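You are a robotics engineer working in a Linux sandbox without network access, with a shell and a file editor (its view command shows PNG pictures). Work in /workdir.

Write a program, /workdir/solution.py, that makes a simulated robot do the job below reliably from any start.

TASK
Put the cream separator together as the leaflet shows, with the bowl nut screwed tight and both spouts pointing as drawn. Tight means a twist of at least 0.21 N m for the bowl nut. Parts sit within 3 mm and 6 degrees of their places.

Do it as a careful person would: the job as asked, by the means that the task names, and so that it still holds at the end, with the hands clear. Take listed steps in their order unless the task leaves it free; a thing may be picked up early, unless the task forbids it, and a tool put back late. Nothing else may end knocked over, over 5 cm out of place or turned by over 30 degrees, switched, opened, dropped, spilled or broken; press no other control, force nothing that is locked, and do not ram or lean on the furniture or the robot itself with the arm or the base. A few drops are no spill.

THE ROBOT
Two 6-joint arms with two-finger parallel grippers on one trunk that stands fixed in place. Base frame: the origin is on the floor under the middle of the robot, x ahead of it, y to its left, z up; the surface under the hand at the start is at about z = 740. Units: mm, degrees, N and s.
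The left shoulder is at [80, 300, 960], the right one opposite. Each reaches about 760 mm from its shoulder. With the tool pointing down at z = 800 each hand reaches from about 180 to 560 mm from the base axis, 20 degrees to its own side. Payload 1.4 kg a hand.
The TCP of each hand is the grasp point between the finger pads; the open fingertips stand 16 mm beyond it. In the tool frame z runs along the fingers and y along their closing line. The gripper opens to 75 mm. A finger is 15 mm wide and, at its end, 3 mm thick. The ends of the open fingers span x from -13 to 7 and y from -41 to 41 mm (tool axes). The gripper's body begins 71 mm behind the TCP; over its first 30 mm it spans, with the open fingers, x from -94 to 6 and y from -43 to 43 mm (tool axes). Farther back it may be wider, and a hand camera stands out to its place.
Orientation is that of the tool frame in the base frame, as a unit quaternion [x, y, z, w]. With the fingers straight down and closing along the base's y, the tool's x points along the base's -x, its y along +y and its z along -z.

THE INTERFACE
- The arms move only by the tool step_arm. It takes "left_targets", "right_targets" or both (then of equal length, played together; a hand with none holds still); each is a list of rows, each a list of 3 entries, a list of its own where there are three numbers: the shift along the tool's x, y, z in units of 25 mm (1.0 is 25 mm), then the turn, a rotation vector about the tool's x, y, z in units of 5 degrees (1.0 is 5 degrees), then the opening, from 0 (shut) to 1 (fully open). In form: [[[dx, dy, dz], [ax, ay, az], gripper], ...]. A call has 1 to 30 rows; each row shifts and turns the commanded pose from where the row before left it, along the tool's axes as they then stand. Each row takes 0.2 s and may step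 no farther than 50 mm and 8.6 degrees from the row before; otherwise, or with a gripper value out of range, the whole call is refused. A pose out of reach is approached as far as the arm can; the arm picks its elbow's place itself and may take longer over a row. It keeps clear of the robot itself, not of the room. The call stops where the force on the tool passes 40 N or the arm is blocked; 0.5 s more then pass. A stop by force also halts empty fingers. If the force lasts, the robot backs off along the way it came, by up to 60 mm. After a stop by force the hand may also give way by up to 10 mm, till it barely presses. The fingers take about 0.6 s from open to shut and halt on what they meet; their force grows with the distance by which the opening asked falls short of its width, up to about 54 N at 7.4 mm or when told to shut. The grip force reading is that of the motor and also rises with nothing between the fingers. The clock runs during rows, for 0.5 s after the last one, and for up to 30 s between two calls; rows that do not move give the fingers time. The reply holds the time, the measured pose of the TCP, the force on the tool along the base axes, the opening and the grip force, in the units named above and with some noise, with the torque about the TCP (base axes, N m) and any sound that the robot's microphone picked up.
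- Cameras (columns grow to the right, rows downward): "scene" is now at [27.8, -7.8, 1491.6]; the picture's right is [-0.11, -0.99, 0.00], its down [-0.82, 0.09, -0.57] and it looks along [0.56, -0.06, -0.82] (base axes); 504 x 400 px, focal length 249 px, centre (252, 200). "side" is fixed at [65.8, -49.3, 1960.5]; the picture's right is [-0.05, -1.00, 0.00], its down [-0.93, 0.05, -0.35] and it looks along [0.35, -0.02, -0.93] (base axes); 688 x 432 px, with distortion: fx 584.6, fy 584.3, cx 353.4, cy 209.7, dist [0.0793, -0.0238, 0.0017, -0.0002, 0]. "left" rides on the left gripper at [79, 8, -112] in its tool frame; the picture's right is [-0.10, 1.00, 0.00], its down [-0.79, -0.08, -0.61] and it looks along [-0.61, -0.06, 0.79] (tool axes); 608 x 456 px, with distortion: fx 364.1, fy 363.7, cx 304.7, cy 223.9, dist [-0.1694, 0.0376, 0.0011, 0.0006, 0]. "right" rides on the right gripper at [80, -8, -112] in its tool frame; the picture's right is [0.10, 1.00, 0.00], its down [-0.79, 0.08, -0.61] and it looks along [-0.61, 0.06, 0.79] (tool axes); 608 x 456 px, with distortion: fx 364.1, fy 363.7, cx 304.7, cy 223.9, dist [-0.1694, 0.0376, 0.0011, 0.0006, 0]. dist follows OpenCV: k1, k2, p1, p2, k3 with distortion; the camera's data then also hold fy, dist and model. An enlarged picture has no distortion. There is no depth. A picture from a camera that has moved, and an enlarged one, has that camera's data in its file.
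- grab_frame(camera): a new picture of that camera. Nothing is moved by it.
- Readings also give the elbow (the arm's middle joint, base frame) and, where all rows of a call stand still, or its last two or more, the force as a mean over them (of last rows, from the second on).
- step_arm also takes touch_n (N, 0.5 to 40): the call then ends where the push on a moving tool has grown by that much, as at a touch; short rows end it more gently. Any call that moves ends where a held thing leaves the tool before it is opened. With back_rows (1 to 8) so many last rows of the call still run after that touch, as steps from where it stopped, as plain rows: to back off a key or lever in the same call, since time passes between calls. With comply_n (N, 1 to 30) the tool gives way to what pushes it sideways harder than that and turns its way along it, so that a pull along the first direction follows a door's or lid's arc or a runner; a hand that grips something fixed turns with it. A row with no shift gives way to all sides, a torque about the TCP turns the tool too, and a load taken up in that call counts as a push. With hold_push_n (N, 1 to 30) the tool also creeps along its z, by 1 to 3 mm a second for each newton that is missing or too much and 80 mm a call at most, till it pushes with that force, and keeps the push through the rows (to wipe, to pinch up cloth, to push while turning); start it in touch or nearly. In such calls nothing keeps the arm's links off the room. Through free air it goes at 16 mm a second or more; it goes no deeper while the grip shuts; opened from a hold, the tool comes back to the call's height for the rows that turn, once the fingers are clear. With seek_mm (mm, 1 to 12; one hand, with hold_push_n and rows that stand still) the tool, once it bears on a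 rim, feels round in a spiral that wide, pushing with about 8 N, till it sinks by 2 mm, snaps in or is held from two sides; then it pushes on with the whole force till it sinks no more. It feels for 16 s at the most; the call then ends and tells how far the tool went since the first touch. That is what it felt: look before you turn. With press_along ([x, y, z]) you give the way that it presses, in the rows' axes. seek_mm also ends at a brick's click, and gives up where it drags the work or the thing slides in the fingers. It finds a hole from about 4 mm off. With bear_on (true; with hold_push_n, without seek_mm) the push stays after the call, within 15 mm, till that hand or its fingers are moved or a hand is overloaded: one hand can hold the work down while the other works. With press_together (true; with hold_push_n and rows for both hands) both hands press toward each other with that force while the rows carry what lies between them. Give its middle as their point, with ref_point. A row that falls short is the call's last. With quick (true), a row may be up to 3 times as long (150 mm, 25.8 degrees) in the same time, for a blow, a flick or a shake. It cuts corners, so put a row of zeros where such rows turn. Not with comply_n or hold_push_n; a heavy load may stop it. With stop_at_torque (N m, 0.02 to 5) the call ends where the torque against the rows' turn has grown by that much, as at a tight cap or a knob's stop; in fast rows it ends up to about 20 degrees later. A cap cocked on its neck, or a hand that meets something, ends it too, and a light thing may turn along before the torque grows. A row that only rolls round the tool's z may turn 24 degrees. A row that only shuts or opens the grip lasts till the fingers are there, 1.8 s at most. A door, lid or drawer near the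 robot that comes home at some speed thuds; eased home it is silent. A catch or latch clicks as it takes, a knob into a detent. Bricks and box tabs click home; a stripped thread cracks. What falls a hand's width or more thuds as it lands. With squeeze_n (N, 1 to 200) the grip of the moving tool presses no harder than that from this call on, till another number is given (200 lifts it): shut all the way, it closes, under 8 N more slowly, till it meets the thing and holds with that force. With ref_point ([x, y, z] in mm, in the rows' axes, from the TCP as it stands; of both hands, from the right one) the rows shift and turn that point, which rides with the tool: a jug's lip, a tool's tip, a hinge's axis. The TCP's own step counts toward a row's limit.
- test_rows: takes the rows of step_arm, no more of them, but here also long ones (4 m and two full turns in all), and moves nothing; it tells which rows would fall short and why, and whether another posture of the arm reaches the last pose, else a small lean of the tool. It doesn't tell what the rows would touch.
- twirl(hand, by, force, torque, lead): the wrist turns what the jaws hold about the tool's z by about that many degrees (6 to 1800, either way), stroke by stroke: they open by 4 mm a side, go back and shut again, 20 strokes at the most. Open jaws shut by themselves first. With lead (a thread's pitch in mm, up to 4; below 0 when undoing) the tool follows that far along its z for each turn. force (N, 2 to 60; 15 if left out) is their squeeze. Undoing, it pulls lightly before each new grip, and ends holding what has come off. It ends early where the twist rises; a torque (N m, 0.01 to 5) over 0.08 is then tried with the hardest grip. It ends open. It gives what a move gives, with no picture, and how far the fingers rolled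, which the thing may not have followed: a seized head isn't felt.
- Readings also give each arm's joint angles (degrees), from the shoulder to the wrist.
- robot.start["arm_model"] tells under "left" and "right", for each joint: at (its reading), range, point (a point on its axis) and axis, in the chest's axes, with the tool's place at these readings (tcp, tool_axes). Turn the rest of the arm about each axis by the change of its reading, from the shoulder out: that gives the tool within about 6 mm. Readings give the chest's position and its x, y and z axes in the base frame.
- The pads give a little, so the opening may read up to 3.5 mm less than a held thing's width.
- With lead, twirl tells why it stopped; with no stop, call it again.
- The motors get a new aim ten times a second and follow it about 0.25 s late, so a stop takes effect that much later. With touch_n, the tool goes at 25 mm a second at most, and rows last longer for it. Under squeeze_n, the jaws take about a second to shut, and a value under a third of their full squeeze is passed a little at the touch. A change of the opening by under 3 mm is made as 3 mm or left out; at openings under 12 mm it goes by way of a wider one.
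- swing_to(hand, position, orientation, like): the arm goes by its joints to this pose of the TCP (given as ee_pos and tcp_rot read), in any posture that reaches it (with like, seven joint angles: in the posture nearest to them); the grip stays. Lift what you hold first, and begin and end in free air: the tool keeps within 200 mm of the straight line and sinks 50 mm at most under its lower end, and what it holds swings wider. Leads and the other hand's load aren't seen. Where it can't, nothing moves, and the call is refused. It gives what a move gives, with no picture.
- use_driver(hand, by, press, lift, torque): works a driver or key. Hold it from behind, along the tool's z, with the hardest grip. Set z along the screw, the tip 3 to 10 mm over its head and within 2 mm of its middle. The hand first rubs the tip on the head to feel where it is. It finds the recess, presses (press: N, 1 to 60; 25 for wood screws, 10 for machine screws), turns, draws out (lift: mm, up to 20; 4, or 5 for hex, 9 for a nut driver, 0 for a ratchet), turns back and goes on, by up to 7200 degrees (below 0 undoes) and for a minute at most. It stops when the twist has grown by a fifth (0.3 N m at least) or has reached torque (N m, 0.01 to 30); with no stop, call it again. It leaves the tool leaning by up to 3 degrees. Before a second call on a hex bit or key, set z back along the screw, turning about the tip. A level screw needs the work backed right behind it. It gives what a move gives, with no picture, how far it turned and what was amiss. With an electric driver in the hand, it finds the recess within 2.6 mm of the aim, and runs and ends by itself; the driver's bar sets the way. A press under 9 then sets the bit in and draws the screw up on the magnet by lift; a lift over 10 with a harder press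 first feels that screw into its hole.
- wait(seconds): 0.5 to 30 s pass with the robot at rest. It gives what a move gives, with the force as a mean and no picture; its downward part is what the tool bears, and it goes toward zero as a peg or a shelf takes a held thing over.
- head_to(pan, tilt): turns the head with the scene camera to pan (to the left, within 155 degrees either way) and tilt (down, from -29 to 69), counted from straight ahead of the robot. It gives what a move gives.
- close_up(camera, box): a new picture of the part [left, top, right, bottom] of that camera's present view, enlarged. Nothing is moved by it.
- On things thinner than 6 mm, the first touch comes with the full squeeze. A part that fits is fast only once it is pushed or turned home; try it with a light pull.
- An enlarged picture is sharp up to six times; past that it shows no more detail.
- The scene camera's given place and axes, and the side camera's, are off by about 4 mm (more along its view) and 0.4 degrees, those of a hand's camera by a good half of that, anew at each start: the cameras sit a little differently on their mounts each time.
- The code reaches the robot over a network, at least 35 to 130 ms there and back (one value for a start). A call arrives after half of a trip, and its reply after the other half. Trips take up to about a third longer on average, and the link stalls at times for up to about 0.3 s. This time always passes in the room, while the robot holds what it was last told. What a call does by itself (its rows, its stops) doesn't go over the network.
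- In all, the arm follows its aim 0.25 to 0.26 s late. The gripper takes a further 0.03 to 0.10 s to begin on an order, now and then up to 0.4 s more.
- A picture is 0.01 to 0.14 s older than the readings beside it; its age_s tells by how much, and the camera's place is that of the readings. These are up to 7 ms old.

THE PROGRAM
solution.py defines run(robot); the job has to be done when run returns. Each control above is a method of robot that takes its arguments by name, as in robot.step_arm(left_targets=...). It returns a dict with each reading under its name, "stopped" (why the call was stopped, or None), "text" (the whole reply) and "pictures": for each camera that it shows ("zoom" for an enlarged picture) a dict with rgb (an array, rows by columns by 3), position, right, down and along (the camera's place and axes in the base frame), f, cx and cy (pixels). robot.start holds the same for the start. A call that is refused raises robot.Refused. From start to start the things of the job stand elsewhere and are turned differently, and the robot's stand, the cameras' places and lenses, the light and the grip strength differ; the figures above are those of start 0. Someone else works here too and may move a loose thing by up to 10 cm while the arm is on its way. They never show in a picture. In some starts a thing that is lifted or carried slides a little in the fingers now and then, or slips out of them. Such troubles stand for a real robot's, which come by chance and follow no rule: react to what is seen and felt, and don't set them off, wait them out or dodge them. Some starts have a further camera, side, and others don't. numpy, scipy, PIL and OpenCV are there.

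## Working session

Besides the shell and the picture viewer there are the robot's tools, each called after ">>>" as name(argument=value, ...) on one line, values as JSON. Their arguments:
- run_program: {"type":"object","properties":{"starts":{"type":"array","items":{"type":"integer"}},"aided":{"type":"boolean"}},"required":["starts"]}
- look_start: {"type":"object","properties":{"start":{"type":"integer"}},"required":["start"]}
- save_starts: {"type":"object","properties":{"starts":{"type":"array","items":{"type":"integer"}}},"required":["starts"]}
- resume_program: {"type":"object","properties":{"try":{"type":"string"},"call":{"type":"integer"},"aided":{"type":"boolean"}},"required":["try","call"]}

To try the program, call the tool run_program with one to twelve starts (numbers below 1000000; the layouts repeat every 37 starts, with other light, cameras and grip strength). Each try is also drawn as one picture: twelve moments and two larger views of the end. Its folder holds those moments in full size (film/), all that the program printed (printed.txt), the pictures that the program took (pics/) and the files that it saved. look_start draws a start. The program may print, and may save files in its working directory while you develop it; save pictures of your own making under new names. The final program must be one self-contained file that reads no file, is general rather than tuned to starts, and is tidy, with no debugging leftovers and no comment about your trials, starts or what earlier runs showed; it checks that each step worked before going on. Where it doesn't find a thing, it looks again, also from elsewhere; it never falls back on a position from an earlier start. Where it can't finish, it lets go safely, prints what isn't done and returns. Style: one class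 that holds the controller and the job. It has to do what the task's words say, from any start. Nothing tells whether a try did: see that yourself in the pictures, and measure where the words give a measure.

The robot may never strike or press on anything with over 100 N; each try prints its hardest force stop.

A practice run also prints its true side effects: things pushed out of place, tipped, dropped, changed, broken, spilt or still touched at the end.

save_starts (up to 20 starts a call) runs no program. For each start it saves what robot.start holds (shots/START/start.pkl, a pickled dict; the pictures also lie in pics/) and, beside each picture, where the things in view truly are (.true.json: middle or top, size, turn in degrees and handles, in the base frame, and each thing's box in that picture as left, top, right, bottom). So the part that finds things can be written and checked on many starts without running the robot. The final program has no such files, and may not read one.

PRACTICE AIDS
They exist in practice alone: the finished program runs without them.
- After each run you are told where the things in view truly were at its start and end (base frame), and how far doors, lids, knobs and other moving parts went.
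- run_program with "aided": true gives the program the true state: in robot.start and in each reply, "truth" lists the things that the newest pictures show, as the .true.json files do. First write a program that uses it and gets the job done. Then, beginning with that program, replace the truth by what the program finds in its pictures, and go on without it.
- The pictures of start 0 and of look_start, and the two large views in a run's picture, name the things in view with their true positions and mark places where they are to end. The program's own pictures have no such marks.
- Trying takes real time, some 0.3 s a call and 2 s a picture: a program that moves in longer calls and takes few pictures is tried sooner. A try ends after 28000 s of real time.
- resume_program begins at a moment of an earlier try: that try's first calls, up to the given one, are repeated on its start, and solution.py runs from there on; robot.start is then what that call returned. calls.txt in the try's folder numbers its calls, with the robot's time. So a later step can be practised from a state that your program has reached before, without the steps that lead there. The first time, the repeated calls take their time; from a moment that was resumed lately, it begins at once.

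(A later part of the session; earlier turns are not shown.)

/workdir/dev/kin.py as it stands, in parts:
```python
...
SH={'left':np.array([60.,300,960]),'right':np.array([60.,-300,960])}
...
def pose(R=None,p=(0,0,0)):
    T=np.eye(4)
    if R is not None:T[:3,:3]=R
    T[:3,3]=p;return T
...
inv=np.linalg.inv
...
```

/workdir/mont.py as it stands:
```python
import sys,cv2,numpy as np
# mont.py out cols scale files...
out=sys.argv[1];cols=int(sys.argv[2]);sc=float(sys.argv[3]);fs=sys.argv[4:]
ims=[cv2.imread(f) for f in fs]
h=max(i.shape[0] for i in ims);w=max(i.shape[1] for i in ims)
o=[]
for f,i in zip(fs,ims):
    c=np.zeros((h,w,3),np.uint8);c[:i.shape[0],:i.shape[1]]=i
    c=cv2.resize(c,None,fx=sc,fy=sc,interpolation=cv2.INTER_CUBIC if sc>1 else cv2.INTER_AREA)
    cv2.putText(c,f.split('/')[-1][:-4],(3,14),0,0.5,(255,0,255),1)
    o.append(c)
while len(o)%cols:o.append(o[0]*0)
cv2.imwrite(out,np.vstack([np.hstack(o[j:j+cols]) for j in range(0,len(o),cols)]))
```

```bash
cd /workdir; ls runs runs/005*; head -60 runs/005*/printed.txt; df -h . 
```

```text
runs:
003_start0
004_start0
005_start0
005_start2
005_start3

runs/005_start0:
calls.txt
film
film.png
log.pkl
pics
printed.txt
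solution.py

runs/005_start2:
calls.txt
film
film.png
log.pkl
pics
printed.txt
solution.py

runs/005_start3:
calls.txt
film
film.png
log.pkl
pics
printed.txt
solution.py
==> runs/005_start0/printed.txt <==
[-0.2  4.8 -2.3 -2.7 -0.4 -0.3] [-0.29  4.75 -2.37 -2.73 -0.34 -0.17]
[-48.    2.4   0.4  -3.3  -0.3  47.6] [-47.99   2.4    0.43  -3.34  -0.3   47.65]
left [ 21.61  -1.53   6.85 -24.12  10.83   7.5 ] [-0.21  0.13 -0.05 -0.18 -0.23  0.2 ] [-2.0, -0.2, -1.8]
left [ 31.36  -3.65  20.15 -38.68 -18.06  -3.08] [-0.26  0.65 -0.55  0.58  0.26  0.28] [1.3, 0.5, 0.9]
left [ 15.24  40.64 -38.14 -22.43   0.07  34.67] [ 0.06 -0.94  0.64 -0.37 -0.37 -0.47] [-0.1, -1.4, -0.5]
left [ 27.28  11.39  -6.98 -27.3  -13.84 -13.84] [-0.38  0.71 -0.52  0.6   0.64  0.34] [1.2, 0.6, 0.9]
left [ 24.37   6.92   7.65 -42.    -5.38  29.36] [ 0.23  0.68 -0.35  0.4  -0.62 -0.46] [0.6, 0.2, -0.3]
left [ 26.53 -16.06  25.43 -45.94  -2.02   5.51] [-0.43  0.66 -0.43  0.34 -0.08  0.69] [1.6, 0.8, 1.8]
left [ 11.92  10.67  -6.15 -29.85  -4.63 -23.94] [ 0.28 -0.47  0.35 -0.15  0.03  0.14] [0.6, -0.8, -0.2]
left [ 11.15  33.93 -24.5  -24.62   8.11  13.49] [ 0.15 -0.23  0.   -0.08 -0.41 -0.29] [-2.3, 0.2, -0.4]
left [ 22.64  29.63 -30.97 -10.21  -3.74  11.35] [-0.14  0.97  0.77 -0.99  0.34  0.25] [-0.7, -1.1, -1.3]
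left [ 17.12  10.36   9.18 -36.71   7.5   49.27] [ 0.08  0.74 -0.38  0.31 -0.5   0.03] [1.1, 1.3, 1.2]
left [ 16.05  21.42 -15.25 -14.86   0.87   7.74] [ 0.25 -0.32  0.15 -0.14  0.23  0.36] [-1.5, -0.1, -1.4]
left [  2.99  14.67  -4.97 -44.71  -8.26 -33.56] [ 0.21  0.73 -0.23  0.21  0.16  0.26] [3.2, -0.3, 1.2]
left [  2.62  20.76 -16.85  -8.36   2.62  48.65] [ 0.08 -0.46  0.25  0.06 -0.42 -0.25] [-2.0, 0.6, -0.8]
left [  2.41 -29.82  35.37 -30.48 -21.33 -76.75] [-0.01  0.62 -0.47  0.18  0.23  0.25] [0.5, -0.6, -0.1]
left [  8.49  15.93   6.78 -58.66   9.19  50.97] [-0.19 -0.43  0.32  0.36 -0.39 -0.07] [-2.9, -0.7, -1.5]
left [ 12.69 -32.96  37.24 -41.57 -13.88 -52.8 ] [ 0.21  0.76 -1.04  0.17  0.18  0.1 ] [1.5, -0.3, 1.1]
left [  7.46 -24.68  37.96 -53.62   3.15 -29.42] [ 0.54 -0.32 -0.06  0.12 -0.65 -0.48] [0.2, -0.6, 0.3]
left [  6.9   25.18 -11.39 -50.79  -2.73  10.84] [ 0.1  -0.38  0.49 -0.81  0.23 -0.24] [-2.5, 0.1, 0.0]
left [ 11.46  28.41  -5.52 -62.41  21.55  60.58] [-0.26 -0.41 -0.08  0.01 -0.35 -0.38] [-0.1, 0.1, 0.3]
left [  0.11  11.4   -3.4  -11.55   1.14   5.99] [-0.01  0.3  -0.    0.05  0.26  0.61] [2.1, 1.2, -0.5]
left [  0.05  32.14 -21.61 -49.93  -2.7  -36.34] [ 0.15 -1.24  1.81 -0.47 -0.1   0.14] [-2.7, -0.2, 0.2]
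left [-20.02  31.84 -27.29 -33.14 -16.54 -45.17] [ 0.62  0.06  0.19 -0.06 -0.26 -0.23] [-1.1, -0.3, 0.3]
left [ -0.46  26.86 -17.93 -42.65  26.07  53.23] [-0.34  0.84 -0.27  0.45 -0.27 -0.13] [1.0, -0.4, 0.1]
left [-19.28 -14.7   31.49 -37.38   7.91  59.22] [-0.02  0.5   0.21 -0.62  0.39  0.08] [0.7, -0.2, 0.3]
left [-26.85  49.34 -52.98 -34.02   6.73 -19.73] [ 0.15  0.06 -0.82  0.52  0.27  0.33] [-2.8, 1.6, -1.3]
left [-10.2   41.55 -34.59 -31.69   6.83  40.54] [-0.2   1.65 -1.41  0.59  0.07 -0.54] [2.9, -0.4, 1.9]
left [ -8.59  26.42 -28.87 -15.63 -13.62 -16.27] [-0.31  0.78 -0.53 -0.27  0.32  0.47] [2.7, -0.1, 0.7]
left [-11.55  15.29  -1.02 -42.22  24.84  -1.4 ] [-0.05  0.61 -0.18  0.32 -0.34 -0.1 ] [1.4, 0.5, 0.9]
left [-11.27  25.34 -10.01 -51.8   -5.41   2.86] [-0.13 -0.24  0.11  0.5   0.21 -0.06] [-2.0, -0.4, 0.1]
left [-17.85   3.15  18.31 -46.88  17.99  58.93] [ 0.15  0.85 -0.91  0.28 -0.19 -0.13] [1.3, -0.1, 0.2]
left [ -9.71  46.16 -46.63 -27.3  -12.53 -46.79] [-0.19 -0.46  0.03 -0.2   0.23  0.39] [-2.9, 0.1, -1.2]
left [-32.34  25.55 -28.56  -8.55   1.44 -13.65] [-0.16  0.85 -0.74 -0.05 -0.24  0.15] [1.8, -0.1, 0.8]
left [-23.96   8.07  19.86 -67.14 -17.98 -47.72] [-0.34  1.03 -1.16  0.84  0.48  0.22] [0.2, -0.5, 1.1]
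left [-14.13  22.63 -17.35 -36.88 -22.04 -66.05] [-0.17  0.17 -0.25 -0.12  0.14  0.45] [-2.1, -0.4, -0.4]
left [-42.16  50.94 -54.38  -9.95   1.2   18.77] [ 0.06 -0.54 -0.02 -0.25 -0.6  -0.27] [-2.9, 2.4, -1.8]
left [-26.6    7.95  14.23 -47.56 -16.9  -19.72] [-0.2   0.95 -0.73  0.26  0.3   0.42] [2.1, -1.1, 0.5]
left [-32.91  14.66  -4.87 -25.97  -8.7  -67.52] [ 0.31 -0.16 -0.23  0.07 -0.8   0.12] [-1.5, -0.2, -0.5]
left [-24.62  34.7  -33.46 -39.07  17.67  -8.46] [-0.28 -0.6   0.36  0.07 -0.37 -0.34] [-1.7, 0.0, -0.3]
left [-26.72  40.53 -29.94 -37.81 -25.47  -6.88] [ 0.12 -0.13 -1.56  0.71  0.37 -0.22] [1.2, -1.2, 0.8]
left [-28.58  40.24 -34.93 -27.65   7.92   3.35] [ 0.08  0.26 -0.47  0.05 -0.32 -0.25] [1.6, -0.7, 0.7]
left [-30.86  31.52 -35.56 -20.05  19.88  49.28] [ 0.26  1.28 -0.94  0.55 -0.68 -0.38] [-0.8, -0.1, -2.2]
left [-37.56  23.93  -9.36 -18.33   1.19   9.07] [ 0.16  0.97 -0.84  0.23  0.11  0.43] [2.1, -1.0, 1.2]
left [-47.25  20.4  -16.52 -16.66   8.63  12.62] [ 0.15  0.8  -0.18 -0.04 -0.43 -0.12] [-1.1, 1.7, -1.1]
left [-43.65   8.19  10.39 -30.73   2.1   25.86] [ 0.05  0.81 -0.89  0.53  0.   -0.66] [1.7, -1.4, 0.3]
left [-62.27  40.88 -49.82 -12.82   5.22 -14.08] [ 0.07 -0.48  0.02 -0.18 -0.32  0.58] [-1.7, 2.3, -1.3]
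right [-19.42   2.13  15.68 -49.74 -15.64 -41.65] [-0.18 -0.03 -0.78  0.54  0.44  0.35] [0.5, 0.6, 0.8]
right [-16.7    2.83  13.5  -39.89 -18.47 -18.68] [-0.4  -0.13  0.3  -0.61  0.67 -0.12] [-0.3, 0.0, -0.6]
right [-26.1  -15.91  28.18 -50.07   2.07   1.59] [ 0.4   0.41 -0.48  0.07 -0.67 -0.59] [1.0, -0.5, 0.3]
right [-12.6   12.58  -0.72 -32.51   7.23  35.15] [-0.3  -0.28  0.02  0.11 -0.33 -0.15] [-0.7, 0.4, -1.2]
right [ -6.58   0.11  18.55 -41.88 -23.33 -28.57] [-0.32  0.49 -0.25  0.08  0.43  0.27] [-0.6, -1.0, -0.7]
right [-17.25   2.77  21.75 -57.75  23.69  -2.44] [ 0.15 -0.47 -0.15  0.05 -0.29 -0.36] [1.7, 0.1, 0.5]
right [-16.31 -13.69  28.32 -55.36 -12.19 -51.76] [-0.09  0.09 -0.12 -0.44  0.19  0.06] [1.1, 0.0, 1.5]
right [-10.09 -10.23  30.66 -41.57  -2.58 -29.3 ] [-0.41 -0.37 -0.36 -0.63 -0.12 -0.1 ] [-0.1, -0.2, 0.5]
right [-12.85  49.54 -54.16 -12.57 -13.52 -62.47] [-0.15 -0.74  1.36 -0.73  0.62  0.77] [-3.5, 0.8, -2.1]
right [  5.5   11.5    9.13 -51.78 -11.07 -12.17] [-0.3   1.   -1.03  0.68 -0.13 -0.23] [1.9, -0.6, 1.4]
right [-16.95  -9.4   28.32 -45.8    0.49  29.64] [-0.05  0.3  -0.32 -0.6  -0.29  0.06] [0.5, 0.1, 0.1]
right [  9.09  41.39 -39.57 -20.49   6.05  55.94] [-0.09 -0.99  0.57 -0.21 -0.15 -0.24] [1.2, -0.6, 1.8]
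right [  5.55  14.51  -2.69 -38.18 -15.13 -67.25] [ 0.25  1.09 -1.11  0.88  0.43  0.35] [1.7, 0.4, 0.3]

==> runs/005_start2/printed.txt <==
[-40.6   9.6  -2.8  -7.6  -0.2  40.5] [-40.53   9.67  -2.95  -7.52  -0.23  40.42]
[-30.8   4.9   3.5  -8.8  -0.5  30.6] [-30.79   4.88   3.49  -8.81  -0.53  30.57]
left [ 21.61  -1.53   6.85 -24.12  10.83   7.5 ] [-0.21  0.03  0.55 -0.78 -0.33  0.5 ] [-1.5, 0.1, -1.4]
left [ 31.36  -3.65  20.15 -38.68 -18.06  -3.08] [-0.26  0.45 -0.05  0.08  0.16  0.08] [2.1, 0.9, 0.6]
left [ 15.24  40.64 -38.14 -22.43   0.07  34.67] [-0.14 -0.24 -0.06  0.03 -0.27  0.03] [-3.0, 0.1, -1.4]
left [ 27.28  11.39  -6.98 -27.3  -13.84 -13.84] [-0.38  0.31  0.18  0.1   0.34  0.24] [1.5, 0.2, 1.2]
left [ 24.37   6.92   7.65 -42.    -5.38  29.36] [ 0.13  0.58 -0.45  0.6  -0.42 -0.06] [1.5, 1.0, 0.8]
left [ 26.53 -16.06  25.43 -45.94  -2.02   5.51] [-0.33  0.06 -0.13  0.44 -0.38  0.29] [1.7, 0.0, 1.7]
left [ 11.92  10.67  -6.15 -29.85  -4.63 -23.94] [ 0.18 -0.87  1.15 -0.95  0.33  0.44] [-1.3, 0.4, -1.4]
left [ 11.15  33.93 -24.5  -24.62   8.11  13.49] [ 0.15 -0.53  0.2  -0.18 -0.21 -0.09] [-0.3, -0.2, -0.1]
left [ 22.64  29.63 -30.97 -10.21  -3.74  11.35] [-0.14  0.17  0.97 -0.39  0.44  0.15] [-1.1, -0.1, -1.8]
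left [ 17.12  10.36   9.18 -36.71   7.5   49.27] [ 0.08  0.44 -0.48  0.51 -0.6  -0.27] [1.0, 1.5, 0.3]
left [ 16.05  21.42 -15.25 -14.86   0.87   7.74] [ 0.15 -0.82  0.85 -0.54  0.33  0.46] [-3.0, -0.2, -1.8]
left [  2.99  14.67  -4.97 -44.71  -8.26 -33.56] [ 0.01  0.53 -0.43  0.41  0.56  0.56] [1.7, -0.1, 0.7]
left [  2.62  20.76 -16.85  -8.36   2.62  48.65] [ 0.18 -0.56  0.65 -0.64 -0.52 -0.35] [-2.0, -0.4, -1.3]
left [  2.41 -29.82  35.37 -30.48 -21.33 -76.75] [-0.31  0.02 -0.17 -0.12  0.83  0.95] [1.5, 0.2, 1.0]
left [  8.49  15.93   6.78 -58.66   9.19  50.97] [-0.39 -0.53  0.72  0.06 -0.19  0.03] [-3.9, -0.6, -1.0]
left [ 12.69 -32.96  37.24 -41.57 -13.88 -52.8 ] [-0.49  0.06 -0.14 -0.43  0.48  0.4 ] [0.1, -0.9, -1.5]
left [  7.46 -24.68  37.96 -53.62   3.15 -29.42] [ 0.04 -0.22  0.04  0.12 -0.05  0.02] [0.1, 0.6, 0.1]
left [  6.9   25.18 -11.39 -50.79  -2.73  10.84] [ 0.3   0.02 -0.51 -0.41  0.43  0.06] [-3.8, -0.6, -2.0]
left [ 11.46  28.41  -5.52 -62.41  21.55  60.58] [-0.26 -0.81 -0.48  0.41 -0.55 -0.18] [0.8, 0.3, 0.9]
left [  0.11  11.4   -3.4  -11.55   1.14   5.99] [ 0.09  0.4  -0.2  -0.15  0.36  0.61] [1.3, -0.3, 0.8]
left [  0.05  32.14 -21.61 -49.93  -2.7  -36.34] [-0.05 -0.74  0.21  0.43  0.5   0.54] [-3.9, 0.3, -0.8]
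left [-20.02  31.84 -27.29 -33.14 -16.54 -45.17] [-0.08  0.06  1.09 -0.66  0.54  0.47] [-0.4, -0.4, -1.3]
left [ -0.46  26.86 -17.93 -42.65  26.07  53.23] [-0.24  0.94 -0.47  0.25 -0.67 -0.43] [3.2, -0.4, -0.1]
left [-19.28 -14.7   31.49 -37.38   7.91  59.22] [-0.12  0.8  -0.89  0.28  0.49  0.18] [1.2, -0.1, 0.2]
left [-26.85  49.34 -52.98 -34.02   6.73 -19.73] [ 0.15 -0.04 -0.82  0.12  0.17  0.23] [-6.1, 2.0, -2.1]
left [-10.2   41.55 -34.59 -31.69   6.83  40.54] [-0.3   0.75  0.09 -0.01 -0.03 -0.24] [-0.2, 0.2, -0.6]
left [ -8.59  26.42 -28.87 -15.63 -13.62 -16.27] [-0.51  1.18 -1.03 -0.07  0.72  0.47] [1.8, -1.4, 1.4]
left [-11.55  15.29  -1.02 -42.22  24.84  -1.4 ] [ 0.05  0.91 -0.88  0.82 -0.44 -0.3 ] [1.8, -0.6, 0.7]
left [-11.27  25.34 -10.01 -51.8   -5.41   2.86] [-0.03 -1.04  0.91  0.2   0.41 -0.36] [-1.4, -0.1, -1.5]
left [-17.85   3.15  18.31 -46.88  17.99  58.93] [-0.05  0.45 -0.41 -0.02 -0.19  0.17] [1.9, -1.3, 0.8]
left [ -9.71  46.16 -46.63 -27.3  -12.53 -46.79] [-0.39  0.24 -1.67  0.7   0.53  0.19] [0.6, -0.4, 0.8]
left [-32.34  25.55 -28.56  -8.55   1.44 -13.65] [ 0.04  1.35 -1.14 -0.05 -0.24 -0.15] [1.6, -0.8, 0.8]
left [-23.96   8.07  19.86 -67.14 -17.98 -47.72] [-0.54  1.13 -0.96  0.54  0.78  0.52] [1.7, 0.0, 0.4]
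left [-14.13  22.63 -17.35 -36.88 -22.04 -66.05] [-0.37 -0.63  0.55 -0.62  0.54  0.45] [-2.0, 0.4, -1.3]
left [-42.16  50.94 -54.38  -9.95   1.2   18.77] [-0.04 -0.84  0.68 -0.55  0.   -0.07] [-2.4, 3.3, -1.7]
left [-26.6    7.95  14.23 -47.56 -16.9  -19.72] [-0.7   0.65 -0.63  0.16  0.9   0.92] [1.3, -0.4, 0.2]
left [-32.91  14.66  -4.87 -25.97  -8.7  -67.52] [-0.19 -0.26 -0.03 -0.23  0.    0.72] [-0.7, 0.7, -1.5]
left [-24.62  34.7  -33.46 -39.07  17.67  -8.46] [-0.38 -0.9   1.06 -0.13 -0.27 -0.14] [-3.8, 1.8, -1.2]
left [-26.72  40.53 -29.94 -37.81 -25.47  -6.88] [ 0.12 -0.63 -0.56 -0.29  0.77  0.08] [-1.2, 1.0, 0.1]
left [-28.58  40.24 -34.93 -27.65   7.92   3.35] [ 0.38  0.26 -1.37  0.45 -0.32 -0.25] [2.9, -0.6, 1.4]
left [-30.86  31.52 -35.56 -20.05  19.88  49.28] [ 0.16  1.88 -1.44  0.85 -0.38 -0.08] [1.7, -1.5, -0.2]
left [-37.56  23.93  -9.36 -18.33   1.19   9.07] [-0.04  0.87 -0.94  0.33  0.41  0.43] [1.4, -0.8, 0.5]
left [-47.25  20.4  -16.52 -16.66   8.63  12.62] [-0.25  0.9  -0.38  0.26 -0.23  0.18] [-0.1, -0.3, -0.4]
left [-43.65   8.19  10.39 -30.73   2.1   25.86] [-0.55  0.91 -0.99  0.23  0.4   0.14] [0.0, -1.3, 0.9]
left [-62.27  40.88 -49.82 -12.82   5.22 -14.08] [ 0.07  0.22 -1.38  0.52 -0.12  0.28] [0.6, -0.3, -0.2]
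right [-19.42   2.13  15.68 -49.74 -15.64 -41.65] [-0.08 -0.43 -0.68  0.84  0.14  0.15] [0.3, 0.3, 0.6]
right [-16.7    2.83  13.5  -39.89 -18.47 -18.68] [-0.5  -0.13  0.1  -0.21  0.37  0.08] [-1.5, -1.0, -0.8]
right [-26.1  -15.91  28.18 -50.07   2.07   1.59] [ 0.4   0.51 -0.68  0.77 -0.37 -0.39] [1.5, -0.2, 0.9]
right [-12.6   12.58  -0.72 -32.51   7.23  35.15] [-0.4  -0.88  1.22 -0.79 -0.23 -0.35] [-2.0, -0.2, -0.3]
right [ -6.58   0.11  18.55 -41.88 -23.33 -28.57] [-0.22  0.39 -0.25  0.28  0.23  0.37] [0.9, -0.8, 1.1]
right [-17.25   2.77  21.75 -57.75  23.69  -2.44] [ 0.35 -0.87 -0.05  0.25 -0.49 -0.46] [1.3, 0.4, 1.9]
right [-16.31 -13.69  28.32 -55.36 -12.19 -51.76] [-0.09  0.19 -0.22 -0.44  0.39  0.26] [1.0, -1.0, 1.4]
right [-10.09 -10.23  30.66 -41.57  -2.58 -29.3 ] [-0.51 -0.27 -0.16 -0.23  0.08 -0.1 ] [-0.9, 0.0, -0.1]
right [-12.85  49.54 -54.16 -12.57 -13.52 -62.47] [ 0.35 -0.24 -0.64  0.47  0.32  0.07] [-2.6, 0.6, -0.9]
right [  5.5   11.5    9.13 -51.78 -11.07 -12.17] [-0.2   0.8  -0.43  0.28 -0.13 -0.53] [1.8, -0.8, 1.3]
right [-16.95  -9.4   28.32 -45.8    0.49  29.64] [ 0.15  0.5  -0.52 -0.3  -0.19 -0.34] [1.1, -1.0, 0.8]
right [  9.09  41.39 -39.57 -20.49   6.05  55.94] [-0.19 -0.59  0.17  0.09 -0.15 -0.14] [-2.7, -0.8, -1.2]
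right [  5.55  14.51  -2.69 -38.18 -15.13 -67.25] [ 0.05  0.79 -0.71  0.68  0.53  0.25] [2.3, -0.3, -0.1]

==> runs/005_start3/printed.txt <==
[-46.3  22.4 -19.1  -2.5   0.3  46. ] [-46.32  22.42 -19.13  -2.55   0.23  45.98]
[ 25.9   6.9   0.6  -7.7   0.5 -25.8] [ 25.91   6.92   0.6   -7.62   0.46 -25.8 ]
left [ 21.61  -1.53   6.85 -24.12  10.83   7.5 ] [ 0.19 -0.47  0.15 -0.08 -0.23 -0.3 ] [-0.7, -1.1, -1.2]
left [ 31.36  -3.65  20.15 -38.68 -18.06  -3.08] [-0.06  0.15 -0.15  0.18  0.56  0.38] [1.8, 1.5, 0.9]
left [ 15.24  40.64 -38.14 -22.43   0.07  34.67] [ 0.16 -1.44  1.34 -0.77 -0.37 -0.37] [-0.7, 0.1, 0.7]
left [ 27.28  11.39  -6.98 -27.3  -13.84 -13.84] [-0.18  0.51 -0.42 -0.3   0.34  0.54] [1.9, 1.1, 0.4]
left [ 24.37   6.92   7.65 -42.    -5.38  29.36] [ 0.13  0.28 -0.15  0.2  -0.42 -0.26] [1.3, 0.9, 1.8]
left [ 26.53 -16.06  25.43 -45.94  -2.02   5.51] [-0.43  0.36 -0.53  0.34 -0.08  0.39] [0.7, 0.2, 1.1]
left [ 11.92  10.67  -6.15 -29.85  -4.63 -23.94] [-0.02 -0.47  0.55 -0.25  0.33  0.54] [-0.2, -0.1, 0.3]
left [ 11.15  33.93 -24.5  -24.62   8.11  13.49] [-0.05 -0.53  0.3  -0.08 -0.11 -0.19] [-1.9, 0.4, -1.6]
left [ 22.64  29.63 -30.97 -10.21  -3.74  11.35] [-0.04  0.27  0.97 -0.59  0.44  0.45] [2.9, 1.5, 1.2]
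left [ 17.12  10.36   9.18 -36.71   7.5   49.27] [ 0.08  0.74 -0.38  0.21 -0.4  -0.27] [1.5, 0.5, -0.3]
left [ 16.05  21.42 -15.25 -14.86   0.87   7.74] [ 0.15 -0.62  0.55 -0.34  0.33  0.56] [-1.6, -0.9, -0.9]
left [  2.99  14.67  -4.97 -44.71  -8.26 -33.56] [ 0.01  0.73 -0.43  0.21  0.66  0.66] [2.2, 0.2, 1.6]
left [  2.62  20.76 -16.85  -8.36   2.62  48.65] [-0.02 -0.26  0.15 -0.24 -0.42 -0.25] [-2.0, 0.1, -0.7]
left [  2.41 -29.82  35.37 -30.48 -21.33 -76.75] [-0.41  0.02 -0.17 -0.02  0.83  0.95] [0.6, 0.6, 1.5]
left [  8.49  15.93   6.78 -58.66   9.19  50.97] [-0.29 -0.53  0.22  0.76 -0.19 -0.47] [-2.3, -0.1, -0.2]
left [ 12.69 -32.96  37.24 -41.57 -13.88 -52.8 ] [-0.69  0.36 -0.54 -0.63  0.68  0.8 ] [1.0, 0.4, 1.2]
left [  7.46 -24.68  37.96 -53.62   3.15 -29.42] [-0.26 -0.22 -0.56  0.42  0.05 -0.08] [1.6, 0.9, 0.4]
left [  6.9   25.18 -11.39 -50.79  -2.73  10.84] [ 0.1  -0.68  0.79  0.19  0.43 -0.24] [-0.9, -0.3, 0.2]
left [ 11.46  28.41  -5.52 -62.41  21.55  60.58] [-0.26 -0.61  0.02  0.01 -0.25 -0.48] [-1.5, -0.2, 0.0]
left [  0.11  11.4   -3.4  -11.55   1.14   5.99] [-0.01  0.8  -0.5  -0.15  0.36  0.41] [1.3, 0.1, 0.5]
left [  0.05  32.14 -21.61 -49.93  -2.7  -36.34] [-0.05 -0.44  0.01  1.13  0.4   0.44] [-2.3, -0.1, -0.8]
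left [-20.02  31.84 -27.29 -33.14 -16.54 -45.17] [-0.08  0.06 -0.01 -0.16  0.44  0.17] [0.2, 0.5, 0.6]
left [ -0.46  26.86 -17.93 -42.65  26.07  53.23] [-0.14  0.54 -0.17  0.35 -0.47 -0.13] [2.0, -0.6, 0.2]
left [-19.28 -14.7   31.49 -37.38   7.91  59.22] [-0.12  0.7  -0.59 -0.62  0.69 -0.12] [1.2, -0.9, 0.3]
left [-26.85  49.34 -52.98 -34.02   6.73 -19.73] [-0.05  0.26 -1.02  1.02  0.37  0.43] [-2.8, 0.9, -0.6]
left [-10.2   41.55 -34.59 -31.69   6.83  40.54] [-0.2   0.85 -0.41 -0.31  0.17 -0.24] [2.3, -0.3, 0.5]
left [ -8.59  26.42 -28.87 -15.63 -13.62 -16.27] [-0.21  0.58  0.07 -0.87  0.32  0.57] [1.5, -0.6, 1.0]
left [-11.55  15.29  -1.02 -42.22  24.84  -1.4 ] [ 0.05  0.91 -0.88  0.72 -0.44 -0.2 ] [2.0, -0.2, 0.5]
left [-11.27  25.34 -10.01 -51.8   -5.41   2.86] [-0.13 -0.34 -0.19  1.    0.51 -0.16] [-0.9, 0.4, 0.7]
left [-17.85   3.15  18.31 -46.88  17.99  58.93] [-0.15  1.05 -1.01 -0.12  0.01 -0.13] [1.9, -0.8, 0.6]
left [ -9.71  46.16 -46.63 -27.3  -12.53 -46.79] [-0.29 -0.16 -0.37 -0.1   0.53  0.29] [2.6, -0.6, 0.4]
left [-32.34  25.55 -28.56  -8.55   1.44 -13.65] [-0.16  0.45  0.36 -1.15 -0.34 -0.45] [1.8, -0.8, 0.2]
left [-23.96   8.07  19.86 -67.14 -17.98 -47.72] [-0.34  0.93 -0.96  0.64  0.58  0.42] [1.8, -0.4, 1.4]
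left [-14.13  22.63 -17.35 -36.88 -22.04 -66.05] [-0.17 -0.73  0.95 -0.62  0.44  0.55] [-1.2, 0.5, -0.9]
left [-42.16  50.94 -54.38  -9.95   1.2   18.77] [-0.04  0.56 -1.92  0.75 -0.1  -0.07] [-2.0, 2.0, -2.1]
left [-26.6    7.95  14.23 -47.56 -16.9  -19.72] [-0.3   0.95 -1.13 -0.04  0.6   0.72] [2.0, -0.5, 0.3]
left [-32.91  14.66  -4.87 -25.97  -8.7  -67.52] [ 0.11 -0.06 -0.03 -0.23 -0.3   0.52] [-0.8, 1.0, -0.6]
left [-24.62  34.7  -33.46 -39.07  17.67  -8.46] [-0.18 -0.2  -0.14  0.77 -0.37 -0.54] [-2.5, 1.2, -1.8]
left [-26.72  40.53 -29.94 -37.81 -25.47  -6.88] [ 0.02 -0.93  0.14 -0.19  0.57 -0.02] [-0.6, 0.2, 0.5]
left [-28.58  40.24 -34.93 -27.65   7.92   3.35] [-0.02  0.16 -0.17  0.05 -0.22 -0.05] [-1.8, 1.0, 0.3]
left [-30.86  31.52 -35.56 -20.05  19.88  49.28] [ 0.06  1.28 -0.34 -0.15 -0.28 -0.48] [-0.2, 0.4, -0.9]
left [-37.56  23.93  -9.36 -18.33   1.19   9.07] [ 0.26  1.07 -0.94 -0.07  0.11  0.23] [2.4, -1.0, 0.7]
left [-47.25  20.4  -16.52 -16.66   8.63  12.62] [ 0.05  0.8   0.02 -0.34 -0.33 -0.22] [2.2, -0.8, 1.0]
left [-43.65   8.19  10.39 -30.73   2.1   25.86] [-0.45  1.01 -0.89  0.53  0.6  -0.06] [0.6, -2.3, 1.2]
left [-62.27  40.88 -49.82 -12.82   5.22 -14.08] [ 0.07  0.02 -0.88  0.52 -0.32  0.38] [-0.9, 1.2, -0.5]
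right [-19.42   2.13  15.68 -49.74 -15.64 -41.65] [-0.08 -0.43 -0.48  0.54  0.44 -0.05] [0.2, -0.7, -0.2]
right [-16.7    2.83  13.5  -39.89 -18.47 -18.68] [-0.3  -0.43  0.5  -0.21  0.47 -0.22] [-0.9, 0.1, -1.3]
right [-26.1  -15.91  28.18 -50.07   2.07   1.59] [ 0.2   0.31 -0.18  0.17 -0.37 -0.19] [2.1, 0.0, 0.8]
right [-12.6   12.58  -0.72 -32.51   7.23  35.15] [-0.1  -0.48  0.52 -0.29 -0.03 -0.25] [-2.2, 0.1, -1.2]
right [ -6.58   0.11  18.55 -41.88 -23.33 -28.57] [-0.22  0.49 -0.25  0.28  0.73  0.47] [0.9, -0.6, 1.1]
right [-17.25   2.77  21.75 -57.75  23.69  -2.44] [ 0.25 -0.47  0.05  0.15 -0.39 -0.26] [-0.2, -0.5, 0.4]
right [-16.31 -13.69  28.32 -55.36 -12.19 -51.76] [-0.19  0.29 -0.22 -0.34  0.49  0.06] [1.3, -0.7, 0.4]
right [-10.09 -10.23  30.66 -41.57  -2.58 -29.3 ] [-0.31 -0.47 -0.06 -0.73 -0.02 -0.1 ] [-0.8, 0.4, -0.2]
right [-12.85  49.54 -54.16 -12.57 -13.52 -62.47] [ 0.15 -0.44 -0.14 -0.23  0.52  0.17] [0.4, 0.5, -0.7]
right [  5.5   11.5    9.13 -51.78 -11.07 -12.17] [-0.1   0.4  -0.13  0.18 -0.13 -0.33] [2.1, -0.2, -0.9]
right [-16.95  -9.4   28.32 -45.8    0.49  29.64] [ 0.25  0.8  -0.62 -0.3  -0.39 -0.34] [1.8, 0.4, 0.6]
right [  9.09  41.39 -39.57 -20.49   6.05  55.94] [-0.19 -0.69  0.27 -0.51 -0.15 -0.14] [0.7, 0.3, 0.4]
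right [  5.55  14.51  -2.69 -38.18 -15.13 -67.25] [ 0.05  0.79 -0.61  0.68  0.63  0.25] [1.3, 0.6, 1.1]
Filesystem      Size  Used Avail Use% Mounted on
/dev/vda        252G  2.0G   80G   3% /
```

```bash
cd /workdir && P=runs/005_start2/pics; python3 mont.py v/a.png 4 0.8 $(ls $P/*scene.png | tail -1) $(ls $P/*left.png | awk 'NR%8==2' | head -5) $(ls $P/*right.png | awk 'NR%8==5')
```

```text
(no output)
```

View /workdir/v/a.png

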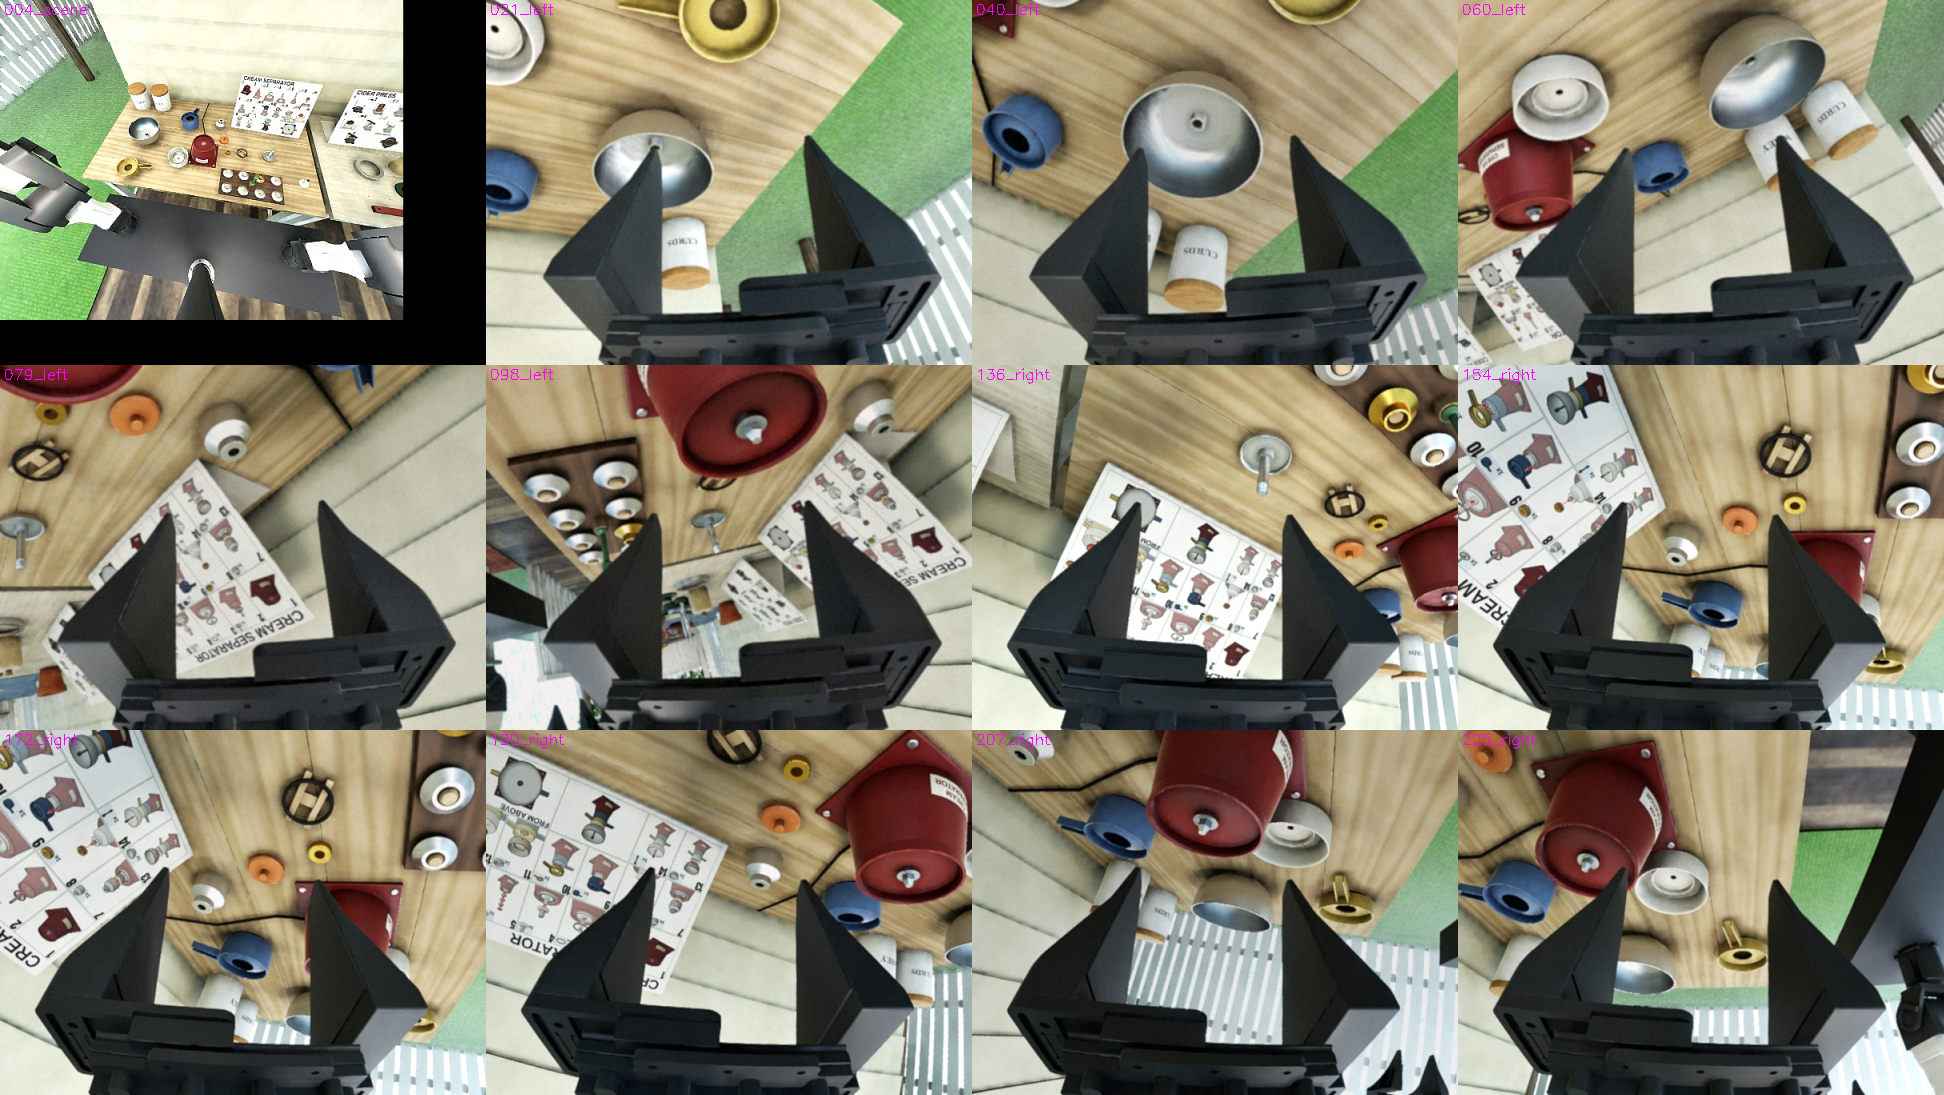

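```bash
cd /workdir/dev && cat > sfm.py <<'E'
from kin import *
import sys,scipy.sparse as sp,scipy.sparse.linalg as sl
def campose(p):
    R=np.array([p['right'],p['down'],p['along']]).T;u,_,v=np.linalg.svd(R);return pose(u@v,p['position'])
def Kd(p): return np.array([[p['f'],0,p['cx']-.5],[0,p.get('fy',p['f']),p['cy']-.5],[0,0,1]]),np.array(p.get('dist',np.zeros(5)),float)
if __name__=='__main__':
  run=sys.argv[1]
  L=[l for l in pickle.load(open(f'../runs/{run}/log.pkl','rb')) if l[0]=='pic' and not(l[1]=='scene' and l[6] is None)]
  mask={}
  for h in SH:
    m=np.percentile([cv2.cvtColor(l[2]['rgb'],cv2.COLOR_RGB2GRAY) for l in L if l[1]==h and l[6] is None],70,axis=0)
    mask[h]=cv2.erode((m>110).astype(np.uint8),np.ones((15,15)))
  sift=cv2.SIFT_create(1500,contrastThreshold=0.015)
  F=[]
  for l in L:
    k,d=sift.detectAndCompute(cv2.cvtColor(l[2]['rgb'],cv2.COLOR_RGB2GRAY),mask.get(l[1]))
    if d is None or len(k)<5: F.append(None);continue
    d=np.sqrt(d/d.sum(1,keepdims=True))
    ok=np.array([x.size<12 for x in k])
    F.append((cv2.undistortPointsIter(np.array([x.pt for x in k])[ok][:,None],*Kd(l[2]),None,None,(3,30,1e-8))[:,0],d[ok]))
  T=[campose(l[2]) for l in L];N=len(L)
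  par={}
  def find(x):
    while par.setdefault(x,x)!=x: par[x]=par[par[x]];x=par[x]
    return x
  for i in range(N):
    for j in range(i):
        if F[i] is None or F[j] is None or L[i][1]=='scene':continue
        if Ro.from_matrix(T[i][:3,:3].T@T[j][:3,:3]).as_matrix()[2,2]<0.7:continue
        S=F[i][1]@F[j][1].T;b=S.argmax(1);s1=S[np.arange(len(b)),b];mut=S.argmax(0)[b]==np.arange(len(b));S[np.arange(len(b)),b]=0;s2=S.max(1)
        a=np.where(mut&((1-s1)<0.55*(1-s2)))[0];b=b[a]
        if len(a)<15:continue
        E,m=cv2.findEssentialMat(F[i][0][a],F[j][0][b],np.eye(3),cv2.RANSAC,0.999,1/364)
        if m is None or m.sum()<14 or m.mean()<.5:continue
        for x,y in zip(a[m[:,0]>0],b[m[:,0]>0]): par[find((i,x))]=find((j,y))
  tr={}
  for x in list(par): tr.setdefault(find(x),[]).append(x)
  X=[];O=[]
  for t in tr.values():
    if len(t)<3 or len({i for i,_ in t})<len(t):continue
    A=np.zeros((3,3));b=np.zeros(3)
    for i,k in t:
        d=T[i][:3,:3]@np.r_[F[i][0][k],1];d/=np.linalg.norm(d);M=np.eye(3)-np.outer(d,d);A+=M;b+=M@T[i][:3,3]
    if np.linalg.eigvalsh(A)[0]<0.02:continue
    x=np.linalg.solve(A,b)
    if not(100<x[0]<1200 and abs(x[1])<900 and 600<x[2]<1100):continue
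    if min((inv(T[i])@np.r_[x,1])[2] for i,k in t)<60:continue
    for i,k in t:O.append((i,len(X),*F[i][0][k]))
    X.append(x)
  X=np.array(X);O=np.array(O);ci=O[:,0].astype(int);pi=O[:,1].astype(int);T=np.array(T);T0=T.copy()
  sc=np.array([l[1]=='scene' for l in L])
  for it,c in enumerate([30,20,10,10,5,5,3,2,2,1,1,1,.7,.7,.7,.7,.7,.7]):
    R=T[ci,:3,:3];Y=np.einsum('nji,nj->ni',R,X[pi]-T[ci,:3,3]);r=(Y[:,:2]/Y[:,2:]-O[:,2:])*364
    Jp=np.zeros((len(O),2,3));Jp[:,0,0]=Jp[:,1,1]=364/Y[:,2];Jp[:,:,2]=-364*Y[:,:2]/Y[:,2:]**2
    JX=Jp@R.transpose(0,2,1);Jr=np.cross(Jp,Y[:,None,:])
    e=np.linalg.norm(r,axis=1);w=1/np.sqrt(1+(e/c)**2)**(1 if it<10 else 2)/.4
    J=np.concatenate([Jr,-JX,JX],2)*w[:,None,None]
    col=np.concatenate([ci[:,None]*6+np.arange(6),6*N+pi[:,None]*3+np.arange(3)],1)
    J=sp.csr_matrix((J.ravel(),(np.repeat(np.arange(2*len(O)),9),np.repeat(col,2,0).ravel())),shape=(2*len(O),6*N+3*len(X)))
    pw=np.where(sc[:,None],[1e10]*3+[1e4]*3,[100]*3+[1/20**2]*3)
    dv=np.hstack([Ro.from_matrix(T0[:,:3,:3].transpose(0,2,1)@T[:,:3,:3]).as_rotvec(),T[:,:3,3]-T0[:,:3,3]])
    H=(J.T@J+sp.diags(np.r_[pw.ravel(),np.full(X.size,1e-4)])).tocsc();g=J.T@(r*w[:,None]).ravel();g[:6*N]+=(pw*dv).ravel()
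    C=H[6*N:,6*N:].tobsr((3,3));C=sp.bsr_matrix((np.linalg.inv(C.data),C.indices,C.indptr));B=H[:6*N,6*N:];BC=B@C
    S=(H[:6*N,:6*N]-BC@B.T).toarray();dc=-np.linalg.solve(S,g[:6*N]-BC@g[6*N:]);dx=-C@(g[6*N:]+B.T@dc)
    dc=dc.reshape(-1,6);T[:,:3,:3]=T[:,:3,:3]@Ro.from_rotvec(dc[:,:3]).as_matrix();T[:,:3,3]+=dc[:,3:];X+=dx.reshape(-1,3)
  n=np.bincount(ci[e<1],minlength=N);print(len(X),len(O),np.median(e),n)
  info=[S[6*i:6*i+6,6*i:6*i+6] for i in range(N)]
  pickle.dump(dict(T=T,T0=T0,n=n,X=X,info=info,cam=[l[1] for l in L],r=[l[3] for l in L]),open(f'sfm_{run}.pkl','wb'))
E
time python3 sfm.py 005_start0; python3 sfm.py 005_start2; python3 sfm.py 005_start3
```

```text
2452 16947 0.2397368544407933 [  8  82   0   0  58  12 108  92   5 152 107  11  18  16   0  32  34  58  53  54  58 102  47  46  46  40 141  40 108  55  86 123  87   0  38 152 152  46  39  97  77 153  73 172  43 108 118 101 104
 130 133 102 172 149 137  83  91 135 102 116 290 228 296 295 265 326 308 244 218 371 272  79 350 300 335 238 278 284 197  70 183 297 240 328 275 257 204 232  21 238 379  75 305 375  39  60  53  70
  82 162 237  72  58  53  12]
2637 18376 0.2610109646172016 [  1  15   0   5  18   4  90 106   0 138 114   4  14  20   0  68  65  52  79  88  53 161  79  66  56  76 134  49  73  69 164 114  99  51  99 110 165  55  29 159  31 124 128 209  50 147 121 156 158
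 130 143  97 129 175 128 152  70 137  89 109 219 249 247 219 256 310 246 228 187 376 322 153 314 377 231 245 228 186 203 187 128 234 293 361 281 256 225 290  27 266 375 170 311 407 135  69  96 124
 155 176 213  52  58  60  14]
2502 17970 0.27678132656862753 [ 30  12   3  34  10   0 105  40   0 133  72   0  22   0   0  41  31  65  55  56  37  75  40  39  44  46 204  32 135  52  72 128  76   1  48 176 192  29  42 141  72 206  42 187  49  90 167 147 147
 199 201 144 171 214 176  76 114 143 139 201 299 236 334 284 287 357 360 243 168 324 269  71 329 379 296 217 281 250 203  53 127 360 247 273 254 254 204 237  39 224 322  60 298 405  66  48  50  64
  72 174 249  36  39  39   4]
real	0m59.138s
user	1m50.767s
sys	0m0.291s
```

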